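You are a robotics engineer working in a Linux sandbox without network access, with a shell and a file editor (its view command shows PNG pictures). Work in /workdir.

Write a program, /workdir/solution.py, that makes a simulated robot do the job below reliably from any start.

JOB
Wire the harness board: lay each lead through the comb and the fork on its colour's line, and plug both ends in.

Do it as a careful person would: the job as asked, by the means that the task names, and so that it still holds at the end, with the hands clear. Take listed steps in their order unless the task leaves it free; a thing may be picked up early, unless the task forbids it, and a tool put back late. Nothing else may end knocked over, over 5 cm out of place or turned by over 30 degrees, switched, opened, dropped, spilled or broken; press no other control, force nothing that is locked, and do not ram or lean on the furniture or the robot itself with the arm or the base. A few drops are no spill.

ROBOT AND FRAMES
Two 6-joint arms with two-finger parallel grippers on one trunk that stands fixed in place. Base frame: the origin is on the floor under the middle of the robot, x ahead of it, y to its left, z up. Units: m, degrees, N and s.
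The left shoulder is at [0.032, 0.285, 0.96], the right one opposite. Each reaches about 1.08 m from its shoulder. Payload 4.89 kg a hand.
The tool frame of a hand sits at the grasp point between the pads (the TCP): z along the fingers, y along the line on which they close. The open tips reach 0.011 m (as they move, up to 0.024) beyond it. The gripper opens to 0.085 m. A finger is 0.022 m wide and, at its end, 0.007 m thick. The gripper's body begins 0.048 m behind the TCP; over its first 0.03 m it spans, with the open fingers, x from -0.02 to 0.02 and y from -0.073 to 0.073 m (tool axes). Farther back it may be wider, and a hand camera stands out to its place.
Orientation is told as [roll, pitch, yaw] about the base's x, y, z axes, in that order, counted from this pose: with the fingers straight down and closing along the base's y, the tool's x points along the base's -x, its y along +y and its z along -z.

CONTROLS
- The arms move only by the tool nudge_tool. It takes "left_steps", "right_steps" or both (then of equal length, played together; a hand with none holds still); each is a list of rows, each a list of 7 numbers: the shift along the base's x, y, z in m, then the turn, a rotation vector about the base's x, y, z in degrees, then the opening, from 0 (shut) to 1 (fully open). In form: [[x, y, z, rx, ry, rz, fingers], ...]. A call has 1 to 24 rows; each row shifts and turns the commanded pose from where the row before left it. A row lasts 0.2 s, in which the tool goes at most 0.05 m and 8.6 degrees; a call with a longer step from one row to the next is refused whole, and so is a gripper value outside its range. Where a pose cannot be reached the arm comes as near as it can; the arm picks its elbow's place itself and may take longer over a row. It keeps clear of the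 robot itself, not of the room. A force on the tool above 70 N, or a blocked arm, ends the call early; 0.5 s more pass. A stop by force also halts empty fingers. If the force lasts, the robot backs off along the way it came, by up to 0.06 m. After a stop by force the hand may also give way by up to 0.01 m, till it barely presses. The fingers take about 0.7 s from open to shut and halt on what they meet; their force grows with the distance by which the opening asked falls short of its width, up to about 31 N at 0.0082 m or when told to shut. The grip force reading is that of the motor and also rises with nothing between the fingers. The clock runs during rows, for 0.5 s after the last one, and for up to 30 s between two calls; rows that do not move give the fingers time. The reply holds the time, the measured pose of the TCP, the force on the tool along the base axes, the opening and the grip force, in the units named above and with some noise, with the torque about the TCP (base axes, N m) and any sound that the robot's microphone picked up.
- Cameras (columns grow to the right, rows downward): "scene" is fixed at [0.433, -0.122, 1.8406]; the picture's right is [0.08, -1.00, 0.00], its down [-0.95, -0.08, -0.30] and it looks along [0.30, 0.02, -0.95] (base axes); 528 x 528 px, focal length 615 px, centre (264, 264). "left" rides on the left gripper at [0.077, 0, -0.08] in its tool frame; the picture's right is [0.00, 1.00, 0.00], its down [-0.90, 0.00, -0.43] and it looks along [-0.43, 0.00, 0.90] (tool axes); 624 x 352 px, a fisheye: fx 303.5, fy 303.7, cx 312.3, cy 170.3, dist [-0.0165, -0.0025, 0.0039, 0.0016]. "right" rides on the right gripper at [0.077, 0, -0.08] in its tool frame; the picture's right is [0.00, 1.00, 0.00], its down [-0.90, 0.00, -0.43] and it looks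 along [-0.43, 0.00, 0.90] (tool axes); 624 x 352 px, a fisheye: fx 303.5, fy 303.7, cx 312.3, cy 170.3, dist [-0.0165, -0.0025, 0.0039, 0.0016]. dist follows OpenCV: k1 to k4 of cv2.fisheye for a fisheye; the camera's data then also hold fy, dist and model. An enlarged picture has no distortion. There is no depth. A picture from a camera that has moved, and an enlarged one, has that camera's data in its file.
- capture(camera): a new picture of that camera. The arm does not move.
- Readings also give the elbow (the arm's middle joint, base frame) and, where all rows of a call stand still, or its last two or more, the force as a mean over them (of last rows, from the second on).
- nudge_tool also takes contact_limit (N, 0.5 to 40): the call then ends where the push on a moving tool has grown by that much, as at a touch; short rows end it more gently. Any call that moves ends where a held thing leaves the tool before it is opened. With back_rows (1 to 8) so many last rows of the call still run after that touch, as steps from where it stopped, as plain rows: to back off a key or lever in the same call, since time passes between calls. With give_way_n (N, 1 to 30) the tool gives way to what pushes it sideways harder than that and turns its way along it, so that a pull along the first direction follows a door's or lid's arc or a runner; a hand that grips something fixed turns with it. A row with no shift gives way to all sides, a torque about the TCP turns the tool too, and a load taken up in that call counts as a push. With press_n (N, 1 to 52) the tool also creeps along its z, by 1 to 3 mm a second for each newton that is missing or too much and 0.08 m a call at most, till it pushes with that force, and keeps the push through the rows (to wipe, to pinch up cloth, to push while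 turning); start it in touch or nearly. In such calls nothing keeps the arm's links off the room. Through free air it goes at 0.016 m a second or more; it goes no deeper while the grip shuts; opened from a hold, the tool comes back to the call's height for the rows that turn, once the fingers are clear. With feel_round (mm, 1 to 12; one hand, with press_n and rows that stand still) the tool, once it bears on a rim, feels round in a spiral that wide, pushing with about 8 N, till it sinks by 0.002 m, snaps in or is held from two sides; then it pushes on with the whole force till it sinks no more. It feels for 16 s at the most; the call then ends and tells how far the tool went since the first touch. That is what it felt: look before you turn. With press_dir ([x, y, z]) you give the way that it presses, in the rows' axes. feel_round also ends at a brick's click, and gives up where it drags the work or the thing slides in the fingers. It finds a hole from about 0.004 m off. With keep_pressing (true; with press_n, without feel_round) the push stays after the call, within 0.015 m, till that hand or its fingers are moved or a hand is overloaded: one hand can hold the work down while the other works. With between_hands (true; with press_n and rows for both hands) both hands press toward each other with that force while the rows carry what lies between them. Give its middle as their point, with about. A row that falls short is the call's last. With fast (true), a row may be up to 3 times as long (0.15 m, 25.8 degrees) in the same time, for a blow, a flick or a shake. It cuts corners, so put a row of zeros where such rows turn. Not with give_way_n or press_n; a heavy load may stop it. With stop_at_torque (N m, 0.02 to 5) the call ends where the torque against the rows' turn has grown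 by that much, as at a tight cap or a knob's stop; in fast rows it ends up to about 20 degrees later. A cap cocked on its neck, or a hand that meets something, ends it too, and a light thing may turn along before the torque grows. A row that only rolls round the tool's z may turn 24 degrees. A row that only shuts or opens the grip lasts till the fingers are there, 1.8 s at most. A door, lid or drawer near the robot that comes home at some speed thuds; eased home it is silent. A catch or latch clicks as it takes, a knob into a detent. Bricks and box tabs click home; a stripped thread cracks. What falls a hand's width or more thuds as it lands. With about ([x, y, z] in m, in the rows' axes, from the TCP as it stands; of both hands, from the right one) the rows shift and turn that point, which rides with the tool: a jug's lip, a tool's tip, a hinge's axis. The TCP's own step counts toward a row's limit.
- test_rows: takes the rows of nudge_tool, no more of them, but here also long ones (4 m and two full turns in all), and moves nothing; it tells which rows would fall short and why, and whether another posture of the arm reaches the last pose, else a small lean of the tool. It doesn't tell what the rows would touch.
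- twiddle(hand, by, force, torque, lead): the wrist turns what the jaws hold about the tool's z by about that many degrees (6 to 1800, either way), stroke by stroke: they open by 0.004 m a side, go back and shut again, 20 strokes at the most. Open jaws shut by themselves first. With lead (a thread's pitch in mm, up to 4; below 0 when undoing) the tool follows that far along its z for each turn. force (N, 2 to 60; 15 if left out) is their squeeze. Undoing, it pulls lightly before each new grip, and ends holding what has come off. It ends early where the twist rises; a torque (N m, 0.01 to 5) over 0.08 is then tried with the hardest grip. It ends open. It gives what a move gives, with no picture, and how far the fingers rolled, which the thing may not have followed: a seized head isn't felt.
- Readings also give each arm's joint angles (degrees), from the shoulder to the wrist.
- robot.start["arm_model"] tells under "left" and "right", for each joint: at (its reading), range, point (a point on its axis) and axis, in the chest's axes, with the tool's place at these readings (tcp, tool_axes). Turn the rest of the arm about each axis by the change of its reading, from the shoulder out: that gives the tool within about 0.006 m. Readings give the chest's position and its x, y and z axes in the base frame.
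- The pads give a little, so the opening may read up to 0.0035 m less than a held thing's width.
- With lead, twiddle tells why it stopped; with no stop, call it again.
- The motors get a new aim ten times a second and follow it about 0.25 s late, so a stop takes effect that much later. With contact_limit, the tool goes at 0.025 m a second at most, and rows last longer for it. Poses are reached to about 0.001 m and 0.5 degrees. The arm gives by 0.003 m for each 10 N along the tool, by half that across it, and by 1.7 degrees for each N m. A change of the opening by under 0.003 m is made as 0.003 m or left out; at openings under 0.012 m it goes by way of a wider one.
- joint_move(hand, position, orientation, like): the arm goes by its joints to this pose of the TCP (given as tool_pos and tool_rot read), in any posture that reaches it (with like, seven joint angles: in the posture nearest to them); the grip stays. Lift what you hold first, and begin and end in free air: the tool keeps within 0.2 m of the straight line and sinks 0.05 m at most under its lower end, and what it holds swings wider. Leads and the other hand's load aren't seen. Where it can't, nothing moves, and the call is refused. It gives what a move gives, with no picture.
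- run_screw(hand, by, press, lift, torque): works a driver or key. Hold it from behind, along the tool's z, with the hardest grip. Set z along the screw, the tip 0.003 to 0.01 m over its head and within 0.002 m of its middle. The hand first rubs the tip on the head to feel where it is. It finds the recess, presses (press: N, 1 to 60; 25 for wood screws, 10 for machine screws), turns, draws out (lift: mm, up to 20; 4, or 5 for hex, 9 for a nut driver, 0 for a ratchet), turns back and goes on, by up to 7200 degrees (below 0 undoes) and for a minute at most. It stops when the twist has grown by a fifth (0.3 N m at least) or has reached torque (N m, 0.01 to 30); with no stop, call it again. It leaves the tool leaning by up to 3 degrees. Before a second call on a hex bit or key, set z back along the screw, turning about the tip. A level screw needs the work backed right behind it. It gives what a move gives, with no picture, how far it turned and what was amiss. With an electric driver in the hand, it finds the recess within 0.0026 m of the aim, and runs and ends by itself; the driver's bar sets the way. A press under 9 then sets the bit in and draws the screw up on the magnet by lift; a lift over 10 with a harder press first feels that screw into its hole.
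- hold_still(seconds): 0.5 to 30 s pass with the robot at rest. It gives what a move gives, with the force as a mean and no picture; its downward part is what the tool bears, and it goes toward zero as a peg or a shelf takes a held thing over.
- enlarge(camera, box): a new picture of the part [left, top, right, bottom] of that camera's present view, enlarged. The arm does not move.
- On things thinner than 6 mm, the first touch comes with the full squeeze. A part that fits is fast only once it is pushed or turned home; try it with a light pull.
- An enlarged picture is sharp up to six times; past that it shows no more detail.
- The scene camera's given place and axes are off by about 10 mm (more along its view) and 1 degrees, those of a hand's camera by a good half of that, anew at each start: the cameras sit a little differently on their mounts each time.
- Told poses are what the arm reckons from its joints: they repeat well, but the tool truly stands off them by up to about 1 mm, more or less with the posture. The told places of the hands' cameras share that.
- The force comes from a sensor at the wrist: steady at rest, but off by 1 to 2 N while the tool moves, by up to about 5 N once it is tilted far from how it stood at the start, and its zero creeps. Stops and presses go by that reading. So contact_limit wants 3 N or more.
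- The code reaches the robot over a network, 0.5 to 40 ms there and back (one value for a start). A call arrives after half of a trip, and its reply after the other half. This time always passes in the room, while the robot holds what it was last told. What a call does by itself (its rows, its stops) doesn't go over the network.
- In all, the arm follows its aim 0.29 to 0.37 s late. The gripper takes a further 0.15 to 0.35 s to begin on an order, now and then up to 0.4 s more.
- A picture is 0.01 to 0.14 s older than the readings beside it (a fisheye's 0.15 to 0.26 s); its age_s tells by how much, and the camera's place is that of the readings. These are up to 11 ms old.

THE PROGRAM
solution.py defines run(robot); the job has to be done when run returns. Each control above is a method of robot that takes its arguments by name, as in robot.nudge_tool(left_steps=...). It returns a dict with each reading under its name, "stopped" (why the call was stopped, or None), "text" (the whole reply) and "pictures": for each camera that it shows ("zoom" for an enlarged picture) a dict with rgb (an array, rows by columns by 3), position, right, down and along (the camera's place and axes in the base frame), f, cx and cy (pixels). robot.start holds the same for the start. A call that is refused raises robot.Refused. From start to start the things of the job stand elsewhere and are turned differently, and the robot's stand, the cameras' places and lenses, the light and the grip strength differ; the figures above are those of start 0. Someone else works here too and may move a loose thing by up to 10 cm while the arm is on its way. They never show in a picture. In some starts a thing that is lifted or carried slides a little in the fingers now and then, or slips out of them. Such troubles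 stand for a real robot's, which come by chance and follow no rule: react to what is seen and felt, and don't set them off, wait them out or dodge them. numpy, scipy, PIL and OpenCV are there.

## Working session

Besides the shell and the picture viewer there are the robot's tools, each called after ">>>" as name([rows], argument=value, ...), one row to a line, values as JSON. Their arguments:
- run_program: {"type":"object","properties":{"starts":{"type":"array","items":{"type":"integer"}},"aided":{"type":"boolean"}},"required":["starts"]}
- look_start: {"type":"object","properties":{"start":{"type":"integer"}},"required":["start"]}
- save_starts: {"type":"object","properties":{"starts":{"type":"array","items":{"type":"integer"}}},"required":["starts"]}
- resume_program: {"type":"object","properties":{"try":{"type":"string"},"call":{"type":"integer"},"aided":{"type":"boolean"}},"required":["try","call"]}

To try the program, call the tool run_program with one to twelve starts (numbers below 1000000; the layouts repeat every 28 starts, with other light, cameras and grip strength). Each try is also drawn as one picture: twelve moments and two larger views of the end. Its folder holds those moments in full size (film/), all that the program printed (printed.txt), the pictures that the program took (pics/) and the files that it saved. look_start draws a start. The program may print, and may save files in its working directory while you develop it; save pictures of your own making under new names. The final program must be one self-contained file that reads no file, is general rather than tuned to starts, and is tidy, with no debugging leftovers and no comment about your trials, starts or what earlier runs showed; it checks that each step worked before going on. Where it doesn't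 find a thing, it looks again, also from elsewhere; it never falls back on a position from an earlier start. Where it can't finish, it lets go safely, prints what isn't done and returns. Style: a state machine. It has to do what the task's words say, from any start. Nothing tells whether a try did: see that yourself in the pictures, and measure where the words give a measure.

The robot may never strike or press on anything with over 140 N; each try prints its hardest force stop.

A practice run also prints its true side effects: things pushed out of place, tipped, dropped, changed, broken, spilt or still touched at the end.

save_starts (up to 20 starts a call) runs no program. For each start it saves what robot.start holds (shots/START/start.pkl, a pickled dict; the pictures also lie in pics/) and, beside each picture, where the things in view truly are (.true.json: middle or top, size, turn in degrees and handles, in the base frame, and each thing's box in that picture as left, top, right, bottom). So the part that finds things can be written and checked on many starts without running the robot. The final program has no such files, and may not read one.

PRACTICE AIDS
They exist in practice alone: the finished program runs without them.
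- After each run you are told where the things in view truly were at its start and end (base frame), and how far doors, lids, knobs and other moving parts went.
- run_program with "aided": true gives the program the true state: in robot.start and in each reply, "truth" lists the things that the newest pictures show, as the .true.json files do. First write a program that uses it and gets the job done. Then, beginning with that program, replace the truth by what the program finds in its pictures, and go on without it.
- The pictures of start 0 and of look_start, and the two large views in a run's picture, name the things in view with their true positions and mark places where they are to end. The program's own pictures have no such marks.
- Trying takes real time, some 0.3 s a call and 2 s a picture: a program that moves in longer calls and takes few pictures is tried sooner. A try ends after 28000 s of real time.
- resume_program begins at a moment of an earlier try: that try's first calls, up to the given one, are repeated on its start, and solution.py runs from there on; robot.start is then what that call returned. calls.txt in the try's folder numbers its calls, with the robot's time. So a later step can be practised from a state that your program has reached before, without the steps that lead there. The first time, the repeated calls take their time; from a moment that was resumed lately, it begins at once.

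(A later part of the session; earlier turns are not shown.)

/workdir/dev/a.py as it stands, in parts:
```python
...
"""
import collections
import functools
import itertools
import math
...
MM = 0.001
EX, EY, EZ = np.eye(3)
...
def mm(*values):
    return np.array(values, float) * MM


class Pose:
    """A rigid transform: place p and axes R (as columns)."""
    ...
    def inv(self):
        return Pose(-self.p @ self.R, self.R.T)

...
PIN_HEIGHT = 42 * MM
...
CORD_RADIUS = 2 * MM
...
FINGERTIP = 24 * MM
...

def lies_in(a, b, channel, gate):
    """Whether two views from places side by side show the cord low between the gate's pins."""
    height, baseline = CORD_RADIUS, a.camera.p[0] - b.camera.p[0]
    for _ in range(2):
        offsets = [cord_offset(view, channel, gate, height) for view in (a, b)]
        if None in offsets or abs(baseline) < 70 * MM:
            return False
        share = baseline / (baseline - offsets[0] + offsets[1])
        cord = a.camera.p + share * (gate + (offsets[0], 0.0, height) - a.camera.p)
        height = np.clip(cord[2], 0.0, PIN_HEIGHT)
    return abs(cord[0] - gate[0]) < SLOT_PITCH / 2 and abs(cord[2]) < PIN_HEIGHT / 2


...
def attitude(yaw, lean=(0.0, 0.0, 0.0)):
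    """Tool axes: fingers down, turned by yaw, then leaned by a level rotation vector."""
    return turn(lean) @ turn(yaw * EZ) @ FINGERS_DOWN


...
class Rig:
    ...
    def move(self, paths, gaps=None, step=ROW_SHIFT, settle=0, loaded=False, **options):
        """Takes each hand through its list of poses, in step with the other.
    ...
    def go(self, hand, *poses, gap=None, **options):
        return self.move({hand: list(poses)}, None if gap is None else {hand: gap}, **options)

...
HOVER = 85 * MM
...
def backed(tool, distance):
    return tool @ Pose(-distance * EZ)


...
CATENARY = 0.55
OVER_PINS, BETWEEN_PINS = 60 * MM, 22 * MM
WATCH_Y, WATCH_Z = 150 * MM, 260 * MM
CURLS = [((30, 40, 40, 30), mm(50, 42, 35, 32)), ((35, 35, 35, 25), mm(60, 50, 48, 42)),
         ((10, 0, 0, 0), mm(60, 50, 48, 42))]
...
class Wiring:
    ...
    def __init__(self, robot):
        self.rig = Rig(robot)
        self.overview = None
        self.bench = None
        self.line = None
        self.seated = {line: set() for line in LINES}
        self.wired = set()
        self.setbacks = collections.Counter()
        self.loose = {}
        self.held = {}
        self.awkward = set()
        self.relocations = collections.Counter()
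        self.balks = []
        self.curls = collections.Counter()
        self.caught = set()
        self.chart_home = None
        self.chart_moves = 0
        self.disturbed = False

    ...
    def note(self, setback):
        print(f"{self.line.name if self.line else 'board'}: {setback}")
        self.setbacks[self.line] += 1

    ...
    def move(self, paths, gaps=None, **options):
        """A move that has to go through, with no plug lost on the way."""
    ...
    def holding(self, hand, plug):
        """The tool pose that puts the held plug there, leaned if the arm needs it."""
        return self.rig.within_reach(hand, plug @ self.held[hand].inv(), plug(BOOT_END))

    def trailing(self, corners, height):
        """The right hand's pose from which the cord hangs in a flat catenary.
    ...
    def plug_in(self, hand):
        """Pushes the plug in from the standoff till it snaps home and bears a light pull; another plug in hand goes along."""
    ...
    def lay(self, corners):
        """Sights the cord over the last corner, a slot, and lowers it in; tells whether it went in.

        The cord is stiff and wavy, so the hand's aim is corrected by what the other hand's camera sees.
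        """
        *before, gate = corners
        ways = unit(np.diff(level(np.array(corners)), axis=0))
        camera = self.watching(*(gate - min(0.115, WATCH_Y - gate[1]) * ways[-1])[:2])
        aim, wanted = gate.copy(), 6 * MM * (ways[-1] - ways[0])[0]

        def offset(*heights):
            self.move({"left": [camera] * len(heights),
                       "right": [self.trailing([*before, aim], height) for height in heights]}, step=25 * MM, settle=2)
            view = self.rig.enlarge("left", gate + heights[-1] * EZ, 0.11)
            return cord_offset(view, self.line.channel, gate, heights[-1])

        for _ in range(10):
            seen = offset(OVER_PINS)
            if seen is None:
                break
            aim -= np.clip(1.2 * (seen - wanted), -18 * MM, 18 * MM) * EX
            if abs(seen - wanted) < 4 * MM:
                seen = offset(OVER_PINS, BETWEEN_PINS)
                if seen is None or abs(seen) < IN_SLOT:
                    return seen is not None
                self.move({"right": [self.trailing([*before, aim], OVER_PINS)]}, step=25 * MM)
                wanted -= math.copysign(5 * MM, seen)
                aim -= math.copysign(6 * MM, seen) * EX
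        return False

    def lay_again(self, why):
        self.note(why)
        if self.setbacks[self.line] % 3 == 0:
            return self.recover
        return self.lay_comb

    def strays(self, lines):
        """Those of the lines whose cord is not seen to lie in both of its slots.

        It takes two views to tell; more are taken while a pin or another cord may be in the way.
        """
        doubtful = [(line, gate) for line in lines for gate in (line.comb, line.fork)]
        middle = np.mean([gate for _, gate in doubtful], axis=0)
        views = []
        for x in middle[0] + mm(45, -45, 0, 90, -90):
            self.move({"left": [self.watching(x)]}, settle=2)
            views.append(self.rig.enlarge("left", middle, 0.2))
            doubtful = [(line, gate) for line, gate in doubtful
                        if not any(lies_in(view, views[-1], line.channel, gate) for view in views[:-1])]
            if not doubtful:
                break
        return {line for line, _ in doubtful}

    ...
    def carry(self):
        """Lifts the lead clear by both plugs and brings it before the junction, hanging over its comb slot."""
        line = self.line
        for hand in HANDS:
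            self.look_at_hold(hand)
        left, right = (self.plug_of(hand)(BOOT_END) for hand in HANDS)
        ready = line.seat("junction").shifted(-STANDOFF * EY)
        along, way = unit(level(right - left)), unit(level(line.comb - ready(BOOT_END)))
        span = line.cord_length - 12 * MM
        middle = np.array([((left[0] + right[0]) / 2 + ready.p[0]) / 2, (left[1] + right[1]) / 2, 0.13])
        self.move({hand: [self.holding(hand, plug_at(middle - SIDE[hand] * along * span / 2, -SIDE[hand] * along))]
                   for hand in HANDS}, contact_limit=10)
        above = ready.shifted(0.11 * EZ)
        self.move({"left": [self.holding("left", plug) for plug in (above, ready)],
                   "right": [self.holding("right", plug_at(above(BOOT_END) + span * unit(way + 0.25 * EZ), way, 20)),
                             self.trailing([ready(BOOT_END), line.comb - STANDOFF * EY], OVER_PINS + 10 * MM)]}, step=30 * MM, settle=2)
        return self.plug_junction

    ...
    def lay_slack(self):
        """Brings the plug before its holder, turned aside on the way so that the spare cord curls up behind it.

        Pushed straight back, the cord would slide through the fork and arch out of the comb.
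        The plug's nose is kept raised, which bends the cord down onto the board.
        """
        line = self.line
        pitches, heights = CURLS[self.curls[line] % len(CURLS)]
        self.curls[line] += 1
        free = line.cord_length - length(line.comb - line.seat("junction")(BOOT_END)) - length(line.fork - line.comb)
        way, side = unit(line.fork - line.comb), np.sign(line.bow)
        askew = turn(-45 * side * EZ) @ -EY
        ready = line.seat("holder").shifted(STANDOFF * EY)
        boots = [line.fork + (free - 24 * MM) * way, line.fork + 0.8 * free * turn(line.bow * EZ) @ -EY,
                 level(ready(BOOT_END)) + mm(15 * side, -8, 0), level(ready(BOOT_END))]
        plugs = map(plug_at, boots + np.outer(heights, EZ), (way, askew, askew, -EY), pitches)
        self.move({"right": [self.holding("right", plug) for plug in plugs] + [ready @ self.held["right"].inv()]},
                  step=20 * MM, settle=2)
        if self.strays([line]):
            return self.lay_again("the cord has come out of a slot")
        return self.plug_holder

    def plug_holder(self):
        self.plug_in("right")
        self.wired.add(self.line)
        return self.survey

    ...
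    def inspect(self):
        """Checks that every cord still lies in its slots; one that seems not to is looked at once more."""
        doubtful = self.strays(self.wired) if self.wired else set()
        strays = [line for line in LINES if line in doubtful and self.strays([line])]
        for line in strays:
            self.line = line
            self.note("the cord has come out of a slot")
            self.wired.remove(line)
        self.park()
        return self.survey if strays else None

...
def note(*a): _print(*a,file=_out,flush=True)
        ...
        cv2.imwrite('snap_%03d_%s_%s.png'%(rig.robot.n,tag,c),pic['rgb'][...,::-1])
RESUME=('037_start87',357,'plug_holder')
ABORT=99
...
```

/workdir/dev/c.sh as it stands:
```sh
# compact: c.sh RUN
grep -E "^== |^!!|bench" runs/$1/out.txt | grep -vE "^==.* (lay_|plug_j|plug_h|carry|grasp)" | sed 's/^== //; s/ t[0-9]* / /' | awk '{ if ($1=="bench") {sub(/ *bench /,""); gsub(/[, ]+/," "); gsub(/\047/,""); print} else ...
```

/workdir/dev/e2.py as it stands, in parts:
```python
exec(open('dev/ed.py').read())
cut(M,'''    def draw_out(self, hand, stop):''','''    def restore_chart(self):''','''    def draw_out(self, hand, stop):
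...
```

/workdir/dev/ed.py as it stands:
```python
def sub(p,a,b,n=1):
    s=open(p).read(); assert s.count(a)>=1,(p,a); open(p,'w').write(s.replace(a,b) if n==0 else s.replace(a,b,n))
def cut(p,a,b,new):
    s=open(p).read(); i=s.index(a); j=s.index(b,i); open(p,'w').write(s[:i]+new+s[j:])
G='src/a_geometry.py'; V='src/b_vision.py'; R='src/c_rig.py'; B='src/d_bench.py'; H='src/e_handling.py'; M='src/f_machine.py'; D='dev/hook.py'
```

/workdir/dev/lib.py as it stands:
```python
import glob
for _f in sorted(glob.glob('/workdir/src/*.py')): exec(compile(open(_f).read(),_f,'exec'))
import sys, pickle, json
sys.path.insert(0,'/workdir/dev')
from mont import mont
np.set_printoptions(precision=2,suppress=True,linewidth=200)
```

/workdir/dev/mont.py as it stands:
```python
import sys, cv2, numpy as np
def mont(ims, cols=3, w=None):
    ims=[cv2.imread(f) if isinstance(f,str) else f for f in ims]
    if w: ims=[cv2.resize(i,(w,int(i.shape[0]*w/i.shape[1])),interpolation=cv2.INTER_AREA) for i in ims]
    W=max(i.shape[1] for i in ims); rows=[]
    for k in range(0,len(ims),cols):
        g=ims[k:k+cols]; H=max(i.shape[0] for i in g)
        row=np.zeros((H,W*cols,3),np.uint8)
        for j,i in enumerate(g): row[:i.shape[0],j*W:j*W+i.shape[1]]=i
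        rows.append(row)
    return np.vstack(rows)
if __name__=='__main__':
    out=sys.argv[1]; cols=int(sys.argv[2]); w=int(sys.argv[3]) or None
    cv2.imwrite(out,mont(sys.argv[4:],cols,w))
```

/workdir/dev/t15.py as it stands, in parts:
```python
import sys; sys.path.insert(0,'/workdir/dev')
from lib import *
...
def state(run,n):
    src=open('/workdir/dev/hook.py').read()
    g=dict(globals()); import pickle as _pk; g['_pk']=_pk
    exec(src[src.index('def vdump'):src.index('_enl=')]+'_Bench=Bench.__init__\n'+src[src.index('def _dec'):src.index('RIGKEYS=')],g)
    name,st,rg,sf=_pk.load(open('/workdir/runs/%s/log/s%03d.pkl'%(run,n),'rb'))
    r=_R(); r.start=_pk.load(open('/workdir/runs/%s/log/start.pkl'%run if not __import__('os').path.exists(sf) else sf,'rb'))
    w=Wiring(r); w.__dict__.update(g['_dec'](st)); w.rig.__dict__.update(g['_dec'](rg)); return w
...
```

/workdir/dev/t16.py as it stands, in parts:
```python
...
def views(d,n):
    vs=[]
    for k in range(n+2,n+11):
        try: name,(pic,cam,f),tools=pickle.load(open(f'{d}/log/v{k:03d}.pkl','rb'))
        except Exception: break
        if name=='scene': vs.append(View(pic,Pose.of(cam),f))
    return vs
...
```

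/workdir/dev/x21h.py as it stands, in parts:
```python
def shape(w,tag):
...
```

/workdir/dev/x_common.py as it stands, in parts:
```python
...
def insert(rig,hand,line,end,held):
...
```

View /workdir/view/a.png

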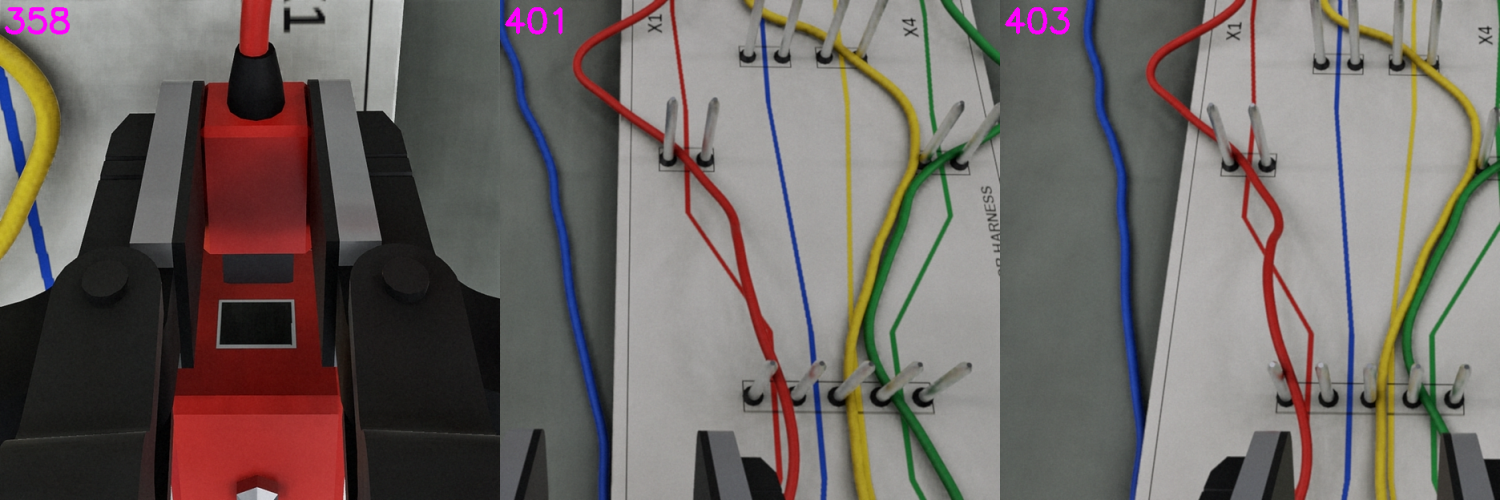

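```bash
cd /workdir && python3 - <<'EOF'
exec(open('dev/ed.py').read())
sub(G,"import collections\n","import collections\nimport contextlib\n")
sub(V,'''def lies_in(a, b, channel, gate):
    """Whether two views from places side by side show the cord low between the gate's pins."""''','''def lies_in(a, b, channel, gate, top):
    """Whether two views from places side by side show the cord between the gate's pins, below the top."""''')
sub(V,"abs(cord[2]) < PIN_HEIGHT / 2","abs(cord[2]) < top")
sub(M,"OVER_PINS, BETWEEN_PINS = 60 * MM, 22 * MM\n","LAY_HEIGHTS = [mm(60, 22), mm(48, -5)]\n")
sub(M,"self.curls = collections.Counter()","self.failed_lays = collections.Counter()")
sub(M,'''        aim, wanted = gate.copy(), 6 * MM * (ways[-1] - ways[0])[0]
''','''        aim, wanted = gate.copy(), 6 * MM * (ways[-1] - ways[0])[0]
        over, within = LAY_HEIGHTS[self.failed_lays[self.line] % len(LAY_HEIGHTS)]
''')
sub(M,"seen = offset(OVER_PINS)","seen = offset(over)")
sub(M,"offset(OVER_PINS, BETWEEN_PINS)","offset(over, within)")
sub(M,"self.trailing([*before, aim], OVER_PINS)","self.trailing([*before, aim], over)")
sub(M,"OVER_PINS + 10 * MM)","PIN_HEIGHT + 28 * MM)")
sub(M,'''        self.note(why)
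        if self.setbacks''','''        self.note(why)
        self.failed_lays[self.line] += 1
        if self.setbacks''')
sub(M,'''    def strays(self, lines):''','''    @contextlib.contextmanager
    def kept_in_comb(self):
        """If this cord has failed to stay in before, the left fingers stand over it meanwhile, astride the comb."""
        if self.failed_lays[self.line]:
            tool = Pose(self.line.comb + (3 * CORD_RADIUS + FINGERTIP) * EZ, attitude(0))
            self.move({"left": [backed(tool, HOVER)]}, {"left": 30 * MM}, settle=2)
            self.rig.go("left", tool, step=5 * MM, contact_limit=6)
        try:
            yield
        finally:
            if self.failed_lays[self.line]:
                self.rig.go("left", backed(self.rig.tool("left"), HOVER), step=10 * MM)

    def strays(self, lines):''')
sub(M,'''        doubtful = [(line, gate) for line in lines for gate in (line.comb, line.fork)]
''','''        tops = {line: PIN_HEIGHT / 2 + 2 * MM * min(self.failed_lays[line], 5) for line in lines}
        doubtful = [(line, gate) for line in lines for gate in (line.comb, line.fork)]
''')
sub(M,"lies_in(view, views[-1], line.channel, gate)","lies_in(view, views[-1], line.channel, gate, tops[line])")
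sub(M,'''        pitches, heights = CURLS[self.curls[line] % len(CURLS)]
        self.curls[line] += 1
''','''        pitches, heights = CURLS[self.failed_lays[line] % len(CURLS)]
''')
sub(M,'''        self.move({"right": [self.holding("right", plug) for plug in plugs] + [ready @ self.held["right"].inv()]},
                  step=20 * MM, settle=2)
''','''        with self.kept_in_comb():
            self.move({"right": [self.holding("right", plug) for plug in plugs] + [ready @ self.held["right"].inv()]},
                      step=20 * MM, settle=2)
''')
sub(M,'''        self.plug_in("right")
        self.wired''','''        with self.kept_in_comb():
            self.plug_in("right")
        self.wired''')
sub(M,'''            self.wired.remove(line)
''','''            self.failed_lays[line] += 1
            self.wired.remove(line)
''')
EOF
grep -n "OVER_PINS\|BETWEEN_PINS\|curls" src/*.py; cat dev/x18.py; for s in 1 2 7; do echo "### $s"; grep -E "^== |^!!|bench|INJ|inject" runs/037_start$s/out.txt | grep -vE "^==.* (lay_f|lay_s)" | sed 's/^== //; s/ t[0-9]* / /' | awk '{ if ($1=="bench") {sub(/ *bench /,""); gsub(/[, ]+/," "); gsub(/\047/,""); print} else printf "%s| ", $0 }' | cut -c1-520 | head -16; done
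```

```text
src/f_machine.py:608:        """Brings the plug before its holder, turned aside on the way so that the spare cord curls up behind it.
import random as _rnd
_W=[]; _slips=[0]; P_SLIP=0.05; N_SLIP=3
_wi=Wiring.__init__
def _init(s,robot):
    _wi(s,robot); _W.append(s); _rnd.seed(int(robot.start['pictures']['scene']['rgb'].astype(int).sum())+SEED)
Wiring.__init__=_init
_mv4=Rig.move; _busy=[False]; _snag=[False]
def _m4(s,paths,gaps=None,**k):
    w=_W[0]; _snag[0]|=bool(w.caught)
    hands=[h for h in w.held if h in paths and s.tool(h).p[2]>0.03]
    if _busy[0] or _snag[0] or not hands or _slips[0]>=N_SLIP or k.get('loaded') or gaps or _rnd.random()>P_SLIP: return _mv4(s,paths,gaps,**k)
    _slips[0]+=1; h=_rnd.choice(hands); _busy[0]=True
    share=_rnd.random(); i=_rnd.randrange(len(paths[h]))
    part={n:p[:i]+[between(p[i-1] if i else s.tool(n),p[i],share)] for n,p in paths.items()}
    r=_mv4(s,part,None,**k)
    note('!! INJECT slip',h,s.tool(h).p*1e3)
    s.grip([h],0.03); s.grip([h],0.0); _busy[0]=False
    return 'the held thing left the tool'
Rig.move=_m4
### 1
n0 find_board | n2 calibrate | n14 survey | {red: ([[172 266 90] [166 -222 -81]] 0.0) blue: ([[127 371 96] [206 -188 -84]] 1.0) yellow: ([[141 176 90] [137 -388 -90]] 0.0) green: ([[-140 221 90] [-130 -268 -87]] 0.0)} chart [271.5 74.5 -10.4] []
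n24 look green| n27 grasp green| n31 carry green| !! INJECT slip right [ -94.  -256.   145.7]| !! green: a plug has slipped out of the fingers| n36 recover green| !! INJECT slip left [-126.4  184.3   29.2]| n42 survey green| {red: ([[172 266 90] [166 -222 -81]] 0.0) blue: ([[127 371 96] [206 -188 -84]] 1.0) yellow: ([[141 176 90] [137 -388 -90]] 0.0) green: ([[-121 190 90] [-88 -300 -78]] 0.0)} chart [271.5 74.5 -10.4] []
n52 look yellow| n55 grasp yellow| n59 carry yellow| n63 plug_junction yellow| !! INJECT slip left [-19.  219.6  42.3]| !! yellow: a plug has slipped out of the fingers| n67 recover yellow| n74 survey yellow| {red: ([[172 266 90] [166 -222 -81]] 0.0) blue: ([[127 371 96] [206 -188 -84]] 1.0) green: ([[-121 190 90] [-88 -300 -78]] 0.0)} chart [271.5 74.5 -10.4] []
{red: ([[173 264 90] [166 -221 -81]] 0.6) blue: ([[127 370 96] [206 -190 -84]] 1.6) yellow: ([[-24 166 99] [69 -259 -15]] 0.0) green: ([[-121 190 90] [-88 -293 -75]] 0.6)} chart [271. 74.5 -10.3] []
n97 look yellow| n104 relocate yellow| !! yellow: a plug lies where it cannot be taken| n104 recover yellow| n104 survey yellow| {red: ([[172 266 90] [166 -222 -81]] 0.0) blue: ([[127 371 96] [206 -188 -84]] 1.0) green: ([[-121 190 90] [-88 -300 -78]] 0.0)} chart [271.5 74.5 -10.4] []
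{red: ([[174 263 90] [166 -221 -81]] 0.6) blue: ([[128 370 96] [206 -189 -84]] 1.6) yellow: ([[-24 167 99] [68 -258 -12]] 0.0) green: ([[-121 190 90] [-87 -293 -75]] 0.6)} chart [272. 74.5 -10.5] []
n127 tug yellow| n135 survey yellow| {red: ([[172 266 90] [166 -222 -81]] 0.6) blue: ([[127 371 96] [206 -188 -84]] 1.6) yellow: ([[-27 173 99] [94 -264 0]] 0.0) green: ([[-121 190 90] [-88 -300 -78]] 0.6)} chart [271.5 74.5 -10.4] []
n145 look yellow| n148 relocate yellow| !! yellow: a plug lies where it cannot be taken| n148 recover yellow| n148 survey yellow| {red: ([[172 266 90] [166 -222 -81]] 0.6) blue: ([[127 371 96] [206 -188 -84]] 1.6) yellow: ([[-27 173 99] [94 -264 0]] 0.0) green: ([[-122 190 90] [-88 -300 -78]] 0.6)} chart [271.5 74.5 -10.4] []
n158 look red| n161 grasp red| n165 carry red| n169 plug_junction red| n176 lay_comb red| n195 plug_holder red| n202 survey red| {blue: ([[127 371 99] [206 -188 -84]] 0.6) yellow: ([[-27 173 99] [94 -264 0]] 0.0) green: ([[-121 190 90] [-88 -300 -78]] 0.6)} chart [271.5 74.5 -10.4] []
n212 look blue| n215 relocate blue| n222 look blue| n225 grasp blue| n229 carry blue| n233 plug_junction blue| n240 lay_comb blue| n257 plug_holder blue| !! blue: the plug has slid too far in the fingers| n262 recover blue| n266 survey blue| {blue: ([[13 -222 -99]] 0.6) yellow: ([[-27 174 99] [91 -252 15]] 2.6) green: ([[-121 190 90] [-88 -300 -78]] 1.2)} chart [271.5 74.5 -10.4] []
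n276 look blue| n278 grasp blue| n282 lay_comb blue| n301 plug_holder blue| !! blue: the plug has slid too far in the fingers| n314 recover blue| n318 survey blue| {blue: ([[17 -224 -96]] 0.6) yellow: ([[-27 175 99] [91 -250 15]] 2.6) green: ([[-121 190 90] [-88 -300 -78]] 1.2)} chart [271.5 74.5 -10.4] []
n328 look blue| n330 grasp blue| n334 lay_comb blue| n352 plug_holder blue| !! blue: the plug does not go home in the holder| n366 recover blue| n370 survey blue| {blue: ([[13 -244 -66]] 0.6) yellow: ([[-27 175 99] [90 -249 15]] 2.6) green: ([[-122 190 90] [-88 -300 -78]] 1.2)} chart [271.5 74.5 -10.4] []
n380 look blue| n382 grasp blue| n386 lay_comb blue| n405 plug_holder blue| n412 survey blue| {yellow: ([[-27 176 99] [87 -247 9]] 0.0) green: ([[-121 190 90] [-88 -300 -78]] 0.6)} chart [271.5 74.5 -10.4] []
n422 tug yellow| !! yellow: a cord lies where it cannot be taken| n422 recover yellow| n422 survey yellow| {yellow: ([[-27 176 99] [87 -247 9]] 0.0) green: ([[-122 190 90] [-88 -300 -81]] 0.6)} chart [271.5 74.5 -10.4] []
n432 look green| n435 relocate green| n442 look green| n444 survey green| {yellow: ([[-27 176 99] [87 -247 12]] 0.0) green: ([[-127 175 93] [-86 -314 -78]] 0.6)} chart [271.5 74.5 -10.4] []
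n454 look green| n457 grasp green| n461 carry green| n465 plug_junction green| n472 lay_comb green| n489 plug_holder green| n496 survey green| {yellow: ([[-27 176 99] [87 -247 12]] 0.0)} chart [271.5 74.5 -10.4] []
### 2
n0 find_board | n2 calibrate | n14 survey | {red: ([[165 244 90] [165 -246 -90]] 1.0) blue: ([[242 392 87] [202 -172 -93]] 0.0) yellow: ([[197 334 87] [109 -215 -87]] 1.0) green: ([[-109 176 90] [-106 -314 -90]] 0.0)} chart [275. -54.5 -10.8] []
n24 look green| n27 relocate green| n34 look green| n37 relocate green| n44 look green| n47 grasp green| n51 carry green| n55 plug_junction green| n62 lay_comb green| n81 plug_holder green| n88 survey green| {red: ([[165 244 90] [165 -246 -90]] 1.0) blue: ([[242 392 87] [202 -172 -93]] 0.0) yellow: ([[197 334 87] [109 -215 -87]] 0.0)} chart [274.5 -54.5 -10.7] []
n98 look yellow| n101 relocate yellow| n108 look yellow| n111 relocate yellow| n118 look yellow| n120 survey yellow| {red: ([[165 244 87] [165 -246 -90]] 1.0) blue: ([[242 392 87] [202 -172 -93]] 0.0) yellow: ([[180 352 93] [136 -199 -78]] 0.0)} chart [275. -54.5 -10.8] []
n130 look yellow| n133 grasp yellow| n137 carry yellow| n141 plug_junction yellow| !! INJECT slip left [-19.1 236.   38.9]| !! yellow: the held thing left the tool| n148 recover yellow| !! while putting a plug down: a plug has slipped out of the fingers| !! INJECT slip right [  10.  -227.7   40.7]| n158 survey yellow| {red: ([[165 244 90] [165 -246 -90]] 0.0) blue: ([[242 392 87] [202 -172 -93]] 0.0)} chart [274.5 -54.5 -10.7] []
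{red: ([[167 242 90] [164 -245 -90]] 0.0) blue: ([[244 391 87] [202 -173 -93]] 0.0)} chart [271.5 -61. -10.3] []
n181 look red| n184 grasp red| n188 carry red| n192 plug_junction red| n199 lay_comb red| !! INJECT slip right [  40.  -189.   161.7]| !! red: a plug has slipped out of the fingers| n209 recover red| n209 survey red| {red: ([[52 -243 -78]] 0.0) blue: ([[242 392 87] [202 -172 -93]] 0.6)} chart [274.5 -54.5 -10.7] []
{red: ([[53 -239 -75]] 1.2) blue: ([[243 391 87] [201 -171 -93]] 1.8) yellow: ([[3 203 90] [22 -247 168]] 3.5) green: ([[-66 -177 -96]] 1.2)} chart [275.5 -54.5 -11.1] []
n232 look green| n236 unplug green| n240 lay_comb green| !! green: the plug does not sit properly in the fingers| n241 recover green| n245 survey green| {red: ([[51 -242 -78]] 1.2) blue: ([[242 392 87] [202 -172 -93]] 1.8) yellow: ([[10 130 93] [-49 -259 -3]] 2.2) green: ([[-75 -169 -72]] 2.2)} chart [274.5 -54.5 -10.7] []
n255 look red| n257 relocate red| n264 look red| n266 grasp red| n270 lay_comb red| n291 plug_holder red| n298 survey red| {blue: ([[242 392 87] [202 -172 -93]] 1.2) yellow: ([[16 135 84] [-49 -259 -3]] 0.6) green: ([[-75 -168 -72]] 1.6)} chart [274.5 -54.5 -10.7] []
n308 look green| n310 grasp green| n314 lay_comb green| n335 plug_holder green| n342 survey green| {blue: ([[242 392 87] [202 -172 -93]] 0.6) yellow: ([[35 163 63] [-46 -255 -15]] 0.0)} chart [274.5 -54.5 -10.7] []
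n352 look yellow| n355 relocate yellow| n362 look yellow| n365 relocate yellow| !! yellow: the fingers have missed a plug| n368 recover yellow| n371 survey yellow| {blue: ([[242 392 87] [202 -172 -93]] 0.6) yellow: ([[4 183 84] [-46 -254 -18]] 0.0)} chart [274.5 -54.5 -10.7] []
n381 look yellow| n384 relocate yellow| !! yellow: a plug lies where it cannot be taken| n384 recover yellow| n384 survey yellow| {blue: ([[242 392 87] [202 -172 -93]] 0.6) yellow: ([[4 183 84] [-46 -254 -18]] 0.0)} chart [274.5 -54.5 -10.7] []
n394 look blue| n397 relocate blue| n404 look blue| n407 relocate blue| n414 look blue| n417 grasp blue| n421 carry blue| n425 plug_junction blue| n432 lay_comb blue| n451 plug_holder blue| n458 survey blue| {yellow: ([[4 183 84] [-46 -254 -18]] 0.0)} chart [274.5 -54.5 -10.7] []
n468 tug yellow| n476 survey yellow| {yellow: ([[7 131 69] [-136 -278 -27]] 0.0)} chart [274.5 -54.5 -10.7] []
n486 look yellow| n489 relocate yellow| !! yellow: a plug lies where it cannot be taken| n489 recover yellow| n492 survey yellow| {yellow: ([[8 131 69] [-136 -278 -27]] 0.0)} chart [274.5 -54.5 -10.7] []
n502 tug yellow| n509 survey yellow| {yellow: ([[-4 87 63] [-145 -294 -30]] 0.0)} chart [274.5 -54.5 -10.7] []
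### 7
n0 find_board | n2 calibrate | n14 survey | {red: ([[165 244 90] [152 -244 -96]] 0.0) blue: ([[189 166 87] [165 -399 -93]] 0.3) yellow: ([[127 300 90] [130 -264 -90]] 0.0) green: ([[-119 226 87] [-142 -263 -93]] 0.0)} chart [ 245.5 -111. 4.4] []
n24 look green| n27 relocate green| n34 look green| n37 grasp green| n41 carry green| n45 plug_junction green| !! INJECT slip left [-61.1 213.   38.5]| !! green: a plug has slipped out of the fingers| n49 recover green| n56 survey green| {red: ([[165 244 90] [152 -245 -96]] 0.6) blue: ([[189 166 87] [165 -399 -93]] 0.9) yellow: ([[127 300 90] [130 -264 -90]] 0.6) green: ([[-57 198 93] [44 -227 -72]] 0.0)} chart [ 245.5 -111. 4.4] []
n66 look green| n69 relocate green| n76 look green| n79 survey green| {red: ([[165 244 90] [152 -244 -96]] 0.6) blue: ([[189 166 87] [165 -399 -93]] 0.9) yellow: ([[127 300 90] [130 -264 -90]] 0.6) green: ([[-56 193 93] [36 -241 -75]] 0.0)} chart [ 245.5 -111. 4.4] []
n89 look green| n92 grasp green| n96 carry green| n100 plug_junction green| n107 lay_comb green| n124 plug_holder green| n131 survey green| {red: ([[165 244 90] [152 -244 -96]] 0.0) blue: ([[189 166 87] [165 -399 -93]] 0.3) yellow: ([[127 300 90] [130 -264 -90]] 0.0)} chart [ 245.5 -111. 4.4] []
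n141 look yellow| n144 relocate yellow| n151 look yellow| n154 grasp yellow| n158 carry yellow| n162 plug_junction yellow| n169 lay_comb yellow| n184 plug_holder yellow| n191 survey yellow| {red: ([[165 244 90] [152 -245 -96]] 0.0) blue: ([[189 166 87] [165 -399 -93]] 0.3)} chart [ 245.5 -111. 4.4] []
n201 look red| n204 relocate red| n211 look red| n214 relocate red| n221 look red| n224 grasp red| n228 carry red| n232 plug_junction red| n239 lay_comb red| n258 plug_holder red| !! INJECT slip right [  67.2 -150.5   39.1]| !! red: a plug has slipped out of the fingers| n262 recover red| n265 survey red| {red: ([[70 -166 -114]] 0.0) blue: ([[189 166 87] [165 -399 -93]] 0.6)} chart [ 245.5 -111. 4.4] []
n275 look red| n277 grasp red| n281 lay_comb red| !! INJECT slip right [ -60.6 -160.5  244.1]| !! red: a plug has slipped out of the fingers| n289 recover red| n289 survey red| {red: ([[-89 -145 -162]] 0.0) blue: ([[189 166 87] [165 -399 -93]] 0.6)} chart [ 245.5 -111. 4.4] []
n299 look red| n301 relocate red| !! red: a plug has been pulled out| n305 recover red| n309 survey red| {red: ([[38 181 84] [-143 -137 -153]] 0.0) blue: ([[189 166 87] [165 -399 -93]] 0.6)} chart [ 245.5 -111. 4.4] []
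n319 look blue| n322 relocate blue| n329 look blue| n332 relocate blue| n339 look blue| n342 grasp blue| n346 carry blue| n350 plug_junction blue| n357 lay_comb blue| n376 plug_holder blue| n384 survey blue| {red: ([[38 181 84] [-143 -138 -153]] 0.0)} chart [ 245.5 -111. 4.4] []
n394 look red| n397 relocate red| n404 look red| n407 relocate red| n414 look red| n416 survey red| {red: ([[56 168 72] [-147 -116 -150]] 0.0)} chart [ 245.5 -111. 4.4] []
n426 look red| n429 relocate red| n436 look red| n440 relocate red| n447 look red| n450 survey red| {red: ([[55 167 72] [-135 -189 -126]] 0.0)} chart [ 245.5 -111. 4.4] []
{red: ([[55 168 72] [-134 -192 -132]] 0.0)} chart [ 246.5 -102.5 4. ] []
n473 look red| n476 relocate red| !! red: a plug does not stay where it is put| n476 recover red| n479 survey red| {red: ([[55 167 72] [-135 -189 -126]] 0.0)} chart [ 245.5 -111. 4.4] []
{red: ([[55 168 72] [-134 -193 -132]] 0.0)} chart [ 245. -104.5 4.4] []
n502 look red| n505 relocate red| n512 look red| n515 relocate red| n522 look red| n525 relocate red| n532 look red| n535 relocate red| n542 look red| n544 survey red| {red: ([[80 190 63] [-117 -146 -135]] 0.6) green: ([[-65 -175 -87]] 1.6)} chart [ 245.5 -111.5 4.4] []
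n554 look green| n556 unplug green| n560 lay_comb green| !! green: the cord has come out of a slot| n585 lay_comb green| !! green: the cord has come out of a slot| n607 recover green| n611 survey green| {red: ([[79 190 63] [-40 -27 141]] 0.6) green: ([[-117 -178 -99]] 0.6)} chart [ 245.5 -111.5 4.4] []
```

```bash
cd /workdir && for d in runs/0[123]*; do if [ -f $d/out.txt ] && ! grep -q INJECT $d/out.txt; then awk -v d=$d '/^== /{st=$2" "$4" "$5} /left the tool|slipped out|slid to|slid too/{print d, st, "::", substr($0,1,110)}' $d/out.txt | head -3; fi; done | cut -c6-190 | head -60; echo; ls -d runs/0[23]* | sed 's/.*start//' | sort -nu | wc -l
```

```text
015_start0 n1054 recover yellow ::      n1056 stopped in row 2 (right hand): the held thing left the tool; the commanded pose is now the | None
016_start3 n82 relocate yellow ::      n86 stopped in row 6 (left hand): the held thing left the tool; the commanded pose is now the  | None
016_start3 n82 relocate yellow :: !! yellow: a plug has slipped out of the fingers
017_start13 n24 relocate green ::      n29 stopped in row 6 (right hand): the held thing left the tool; the commanded pose is now the | None
017_start13 n95 recover yellow ::      n96 stopped in row 1 (left hand): the held thing left the tool; the commanded pose is now the  | None
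017_start13 n111 relocate blue ::      n115 stopped in row 5 (right hand): the held thing left the tool; the commanded pose is now the | None
018_start1 n214 recover red ::      n215 stopped in row 4 (right hand): the held thing left the tool; the commanded pose is now the | None
018_start1 n214 recover red :: !! while putting a plug down: a plug has slipped out of the fingers
018_start10 n28 carry green ::      n32 stopped in row 12 (left hand): the held thing left the tool; the commanded pose is now the | None
018_start10 n28 carry green :: !! green: a plug has slipped out of the fingers
018_start13 n95 recover yellow ::      n96 stopped in row 1 (left hand): the held thing left the tool; the commanded pose is now the  | None
018_start8 n180 plug_holder red :: !! red: the plug has slid too far in the fingers
021_start18 n352 plug_holder red :: !! red: the plug has slid too far in the fingers
024_start21 n31 carry green ::      n35 stopped in row 13 (left hand): the held thing left the tool; the commanded pose is now the | None
024_start21 n31 carry green :: !! green: a plug has slipped out of the fingers
024_start21 n178 relocate blue ::      n182 stopped in row 9 (right hand): the held thing left the tool; the commanded pose is now the | None
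024_start9 n79 relocate yellow ::      n83 stopped in row 5 (left hand): the held thing left the tool; the commanded pose is now the  | None
024_start9 n79 relocate yellow :: !! yellow: a plug has slipped out of the fingers
026_start5 n165 unsnag blue ::      n169 stopped in row 5 (right hand): the held thing left the tool; the commanded pose is now the | None
026_start5 n165 unsnag blue :: !! blue: a plug has slipped out of the fingers
028_start24 n202 plug_holder red :: !! red: the plug has slid too far in the fingers
028_start24 n242 plug_holder red :: !! red: the plug has slid too far in the fingers
028_start24 n282 plug_holder red :: !! red: the plug has slid too far in the fingers
028_start3 n160 relocate blue ::      n164 stopped in row 6 (right hand): the held thing left the tool; the commanded pose is now the | None
028_start3 n160 relocate blue :: !! blue: a plug has slipped out of the fingers
028_start3 n290 draw_out red ::      n301 stopped in row 6 (left hand): the held thing left the tool; the commanded pose is now the  | None
028_start32 n255 plug_holder red :: !! red: the plug has slid too far in the fingers
028_start32 n294 plug_holder red :: !! red: the plug has slid too far in the fingers
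028_start32 n333 plug_holder red :: !! red: the plug has slid too far in the fingers
028_start38 n528 plug_holder red :: !! red: the plug has slid too far in the fingers
028_start38 n568 plug_holder red :: !! red: the plug has slid too far in the fingers
028_start38 n608 plug_holder red :: !! red: the plug has slid too far in the fingers
028_start41 n188 plug_junction blue :: !! blue: the plug has slid too far in the fingers
028_start49 n253 plug_holder red :: !! red: the plug has slid too far in the fingers
028_start49 n292 plug_holder red :: !! red: the plug has slid too far in the fingers
028_start49 n340 plug_holder red :: !! red: the plug has slid too far in the fingers
028_start5 n162 plug_holder red :: !! red: the plug has slid too far in the fingers
028_start5 n258 draw_out blue ::      n269 stopped in row 4 (right hand): the held thing left the tool; the commanded pose is now the | None
028_start5 n258 draw_out blue :: !! blue: a plug has slipped out of the fingers
031_start3 n319 draw_out red ::      n338 stopped in row 7 (left hand): the held thing left the tool; the commanded pose is now the  | None
031_start3 n319 draw_out red :: !! red: a plug has slipped out of the fingers
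032_start24 n246 recover blue ::      n247 stopped in row 1 (left hand): the held thing left the tool; the commanded pose is now the  | None
032_start5 n220 draw_out blue ::      n247 stopped in row 4 (right hand): the held thing left the tool; the commanded pose is now the | None
036_start31 n296 draw_out red ::      n328 stopped in row 4 (left hand): the held thing left the tool; the commanded pose is now the  | None
037_start31 n253 draw_out red ::      n262 stopped in row 5 (left hand): the held thing left the tool; the commanded pose is now the  | None
037_start31 n282 draw_out red ::      n291 stopped in row 7 (left hand): the held thing left the tool; the commanded pose is now the  | None
037_start31 n348 draw_out red ::      n365 stopped in row 6 (left hand): the held thing left the tool; the commanded pose is now the  | None
037_start61 n167 plug_holder red :: !! red: the plug has slid to the fingertips
039_start107 n205 lay_comb green :: !! green: the plug has slid to the fingertips

48
```

```bash
cd /workdir && cat dev/b.py | head -30; cat > dev/t24.py <<'EOF'
import sys,glob; sys.path.insert(0,'/workdir/dev')
from t15 import *
from mont import mont
ims=[]
for run in ['037_start0','037_start1','037_start2','037_start4','037_start6','037_start7','037_start8','037_start10','037_start59','037_start61','036_start24','039_start107']:
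    w=state(run,24); p=w.bench.plan
    im=p.rgb[::-1,::-1,::-1].copy(); 
    for x in (-130,-95): r=int(im.shape[0]-(x+220)); cv2.line(im,(0,r),(im.shape[1],r),(255,0,255),1)
    cv2.putText(im,run+' %.3f %.2f'%tuple(w.rig.board.p[:2]),(10,40),0,1.2,(255,255,255),2); ims.append(im)
cv2.imwrite('/workdir/view/a.png',mont(ims,3,560))
EOF
python3 dev/t24.py
```

```text
"""b.py RUNDIR COLS WIDTH n n n (n = survey call number) -> plans"""
import sys; sys.path.insert(0,'/workdir/dev')
from lib import *
d='/workdir/runs/'+sys.argv[1]; ims=[]
for n in map(int,sys.argv[4:]):
    vs=[]
    for k in range(n+2,n+11):
        try: name,(pic,cam,f),tools=pickle.load(open(f'{d}/log/v{k:03d}.pkl','rb'))
        except Exception: break
        vs.append(View(pic,Pose.of(cam),f))
    plan=Plan(vs,mm(-200,-520),mm(330,520),.007)
    for v in vs: v.hidden=lambda v=v: np.zeros(v.rgb.shape[:2],np.uint8)
    plan=Plan(vs,mm(-200,-520),mm(330,520),.007)
    im=plan.rgb[::-1,::-1,::-1].copy(); cv2.putText(im,str(n),(4,40),0,1.4,(255,0,255),3); ims.append(im)
cv2.imwrite('/workdir/view/a.png',mont(ims,int(sys.argv[2]),int(sys.argv[3]) or None))
```

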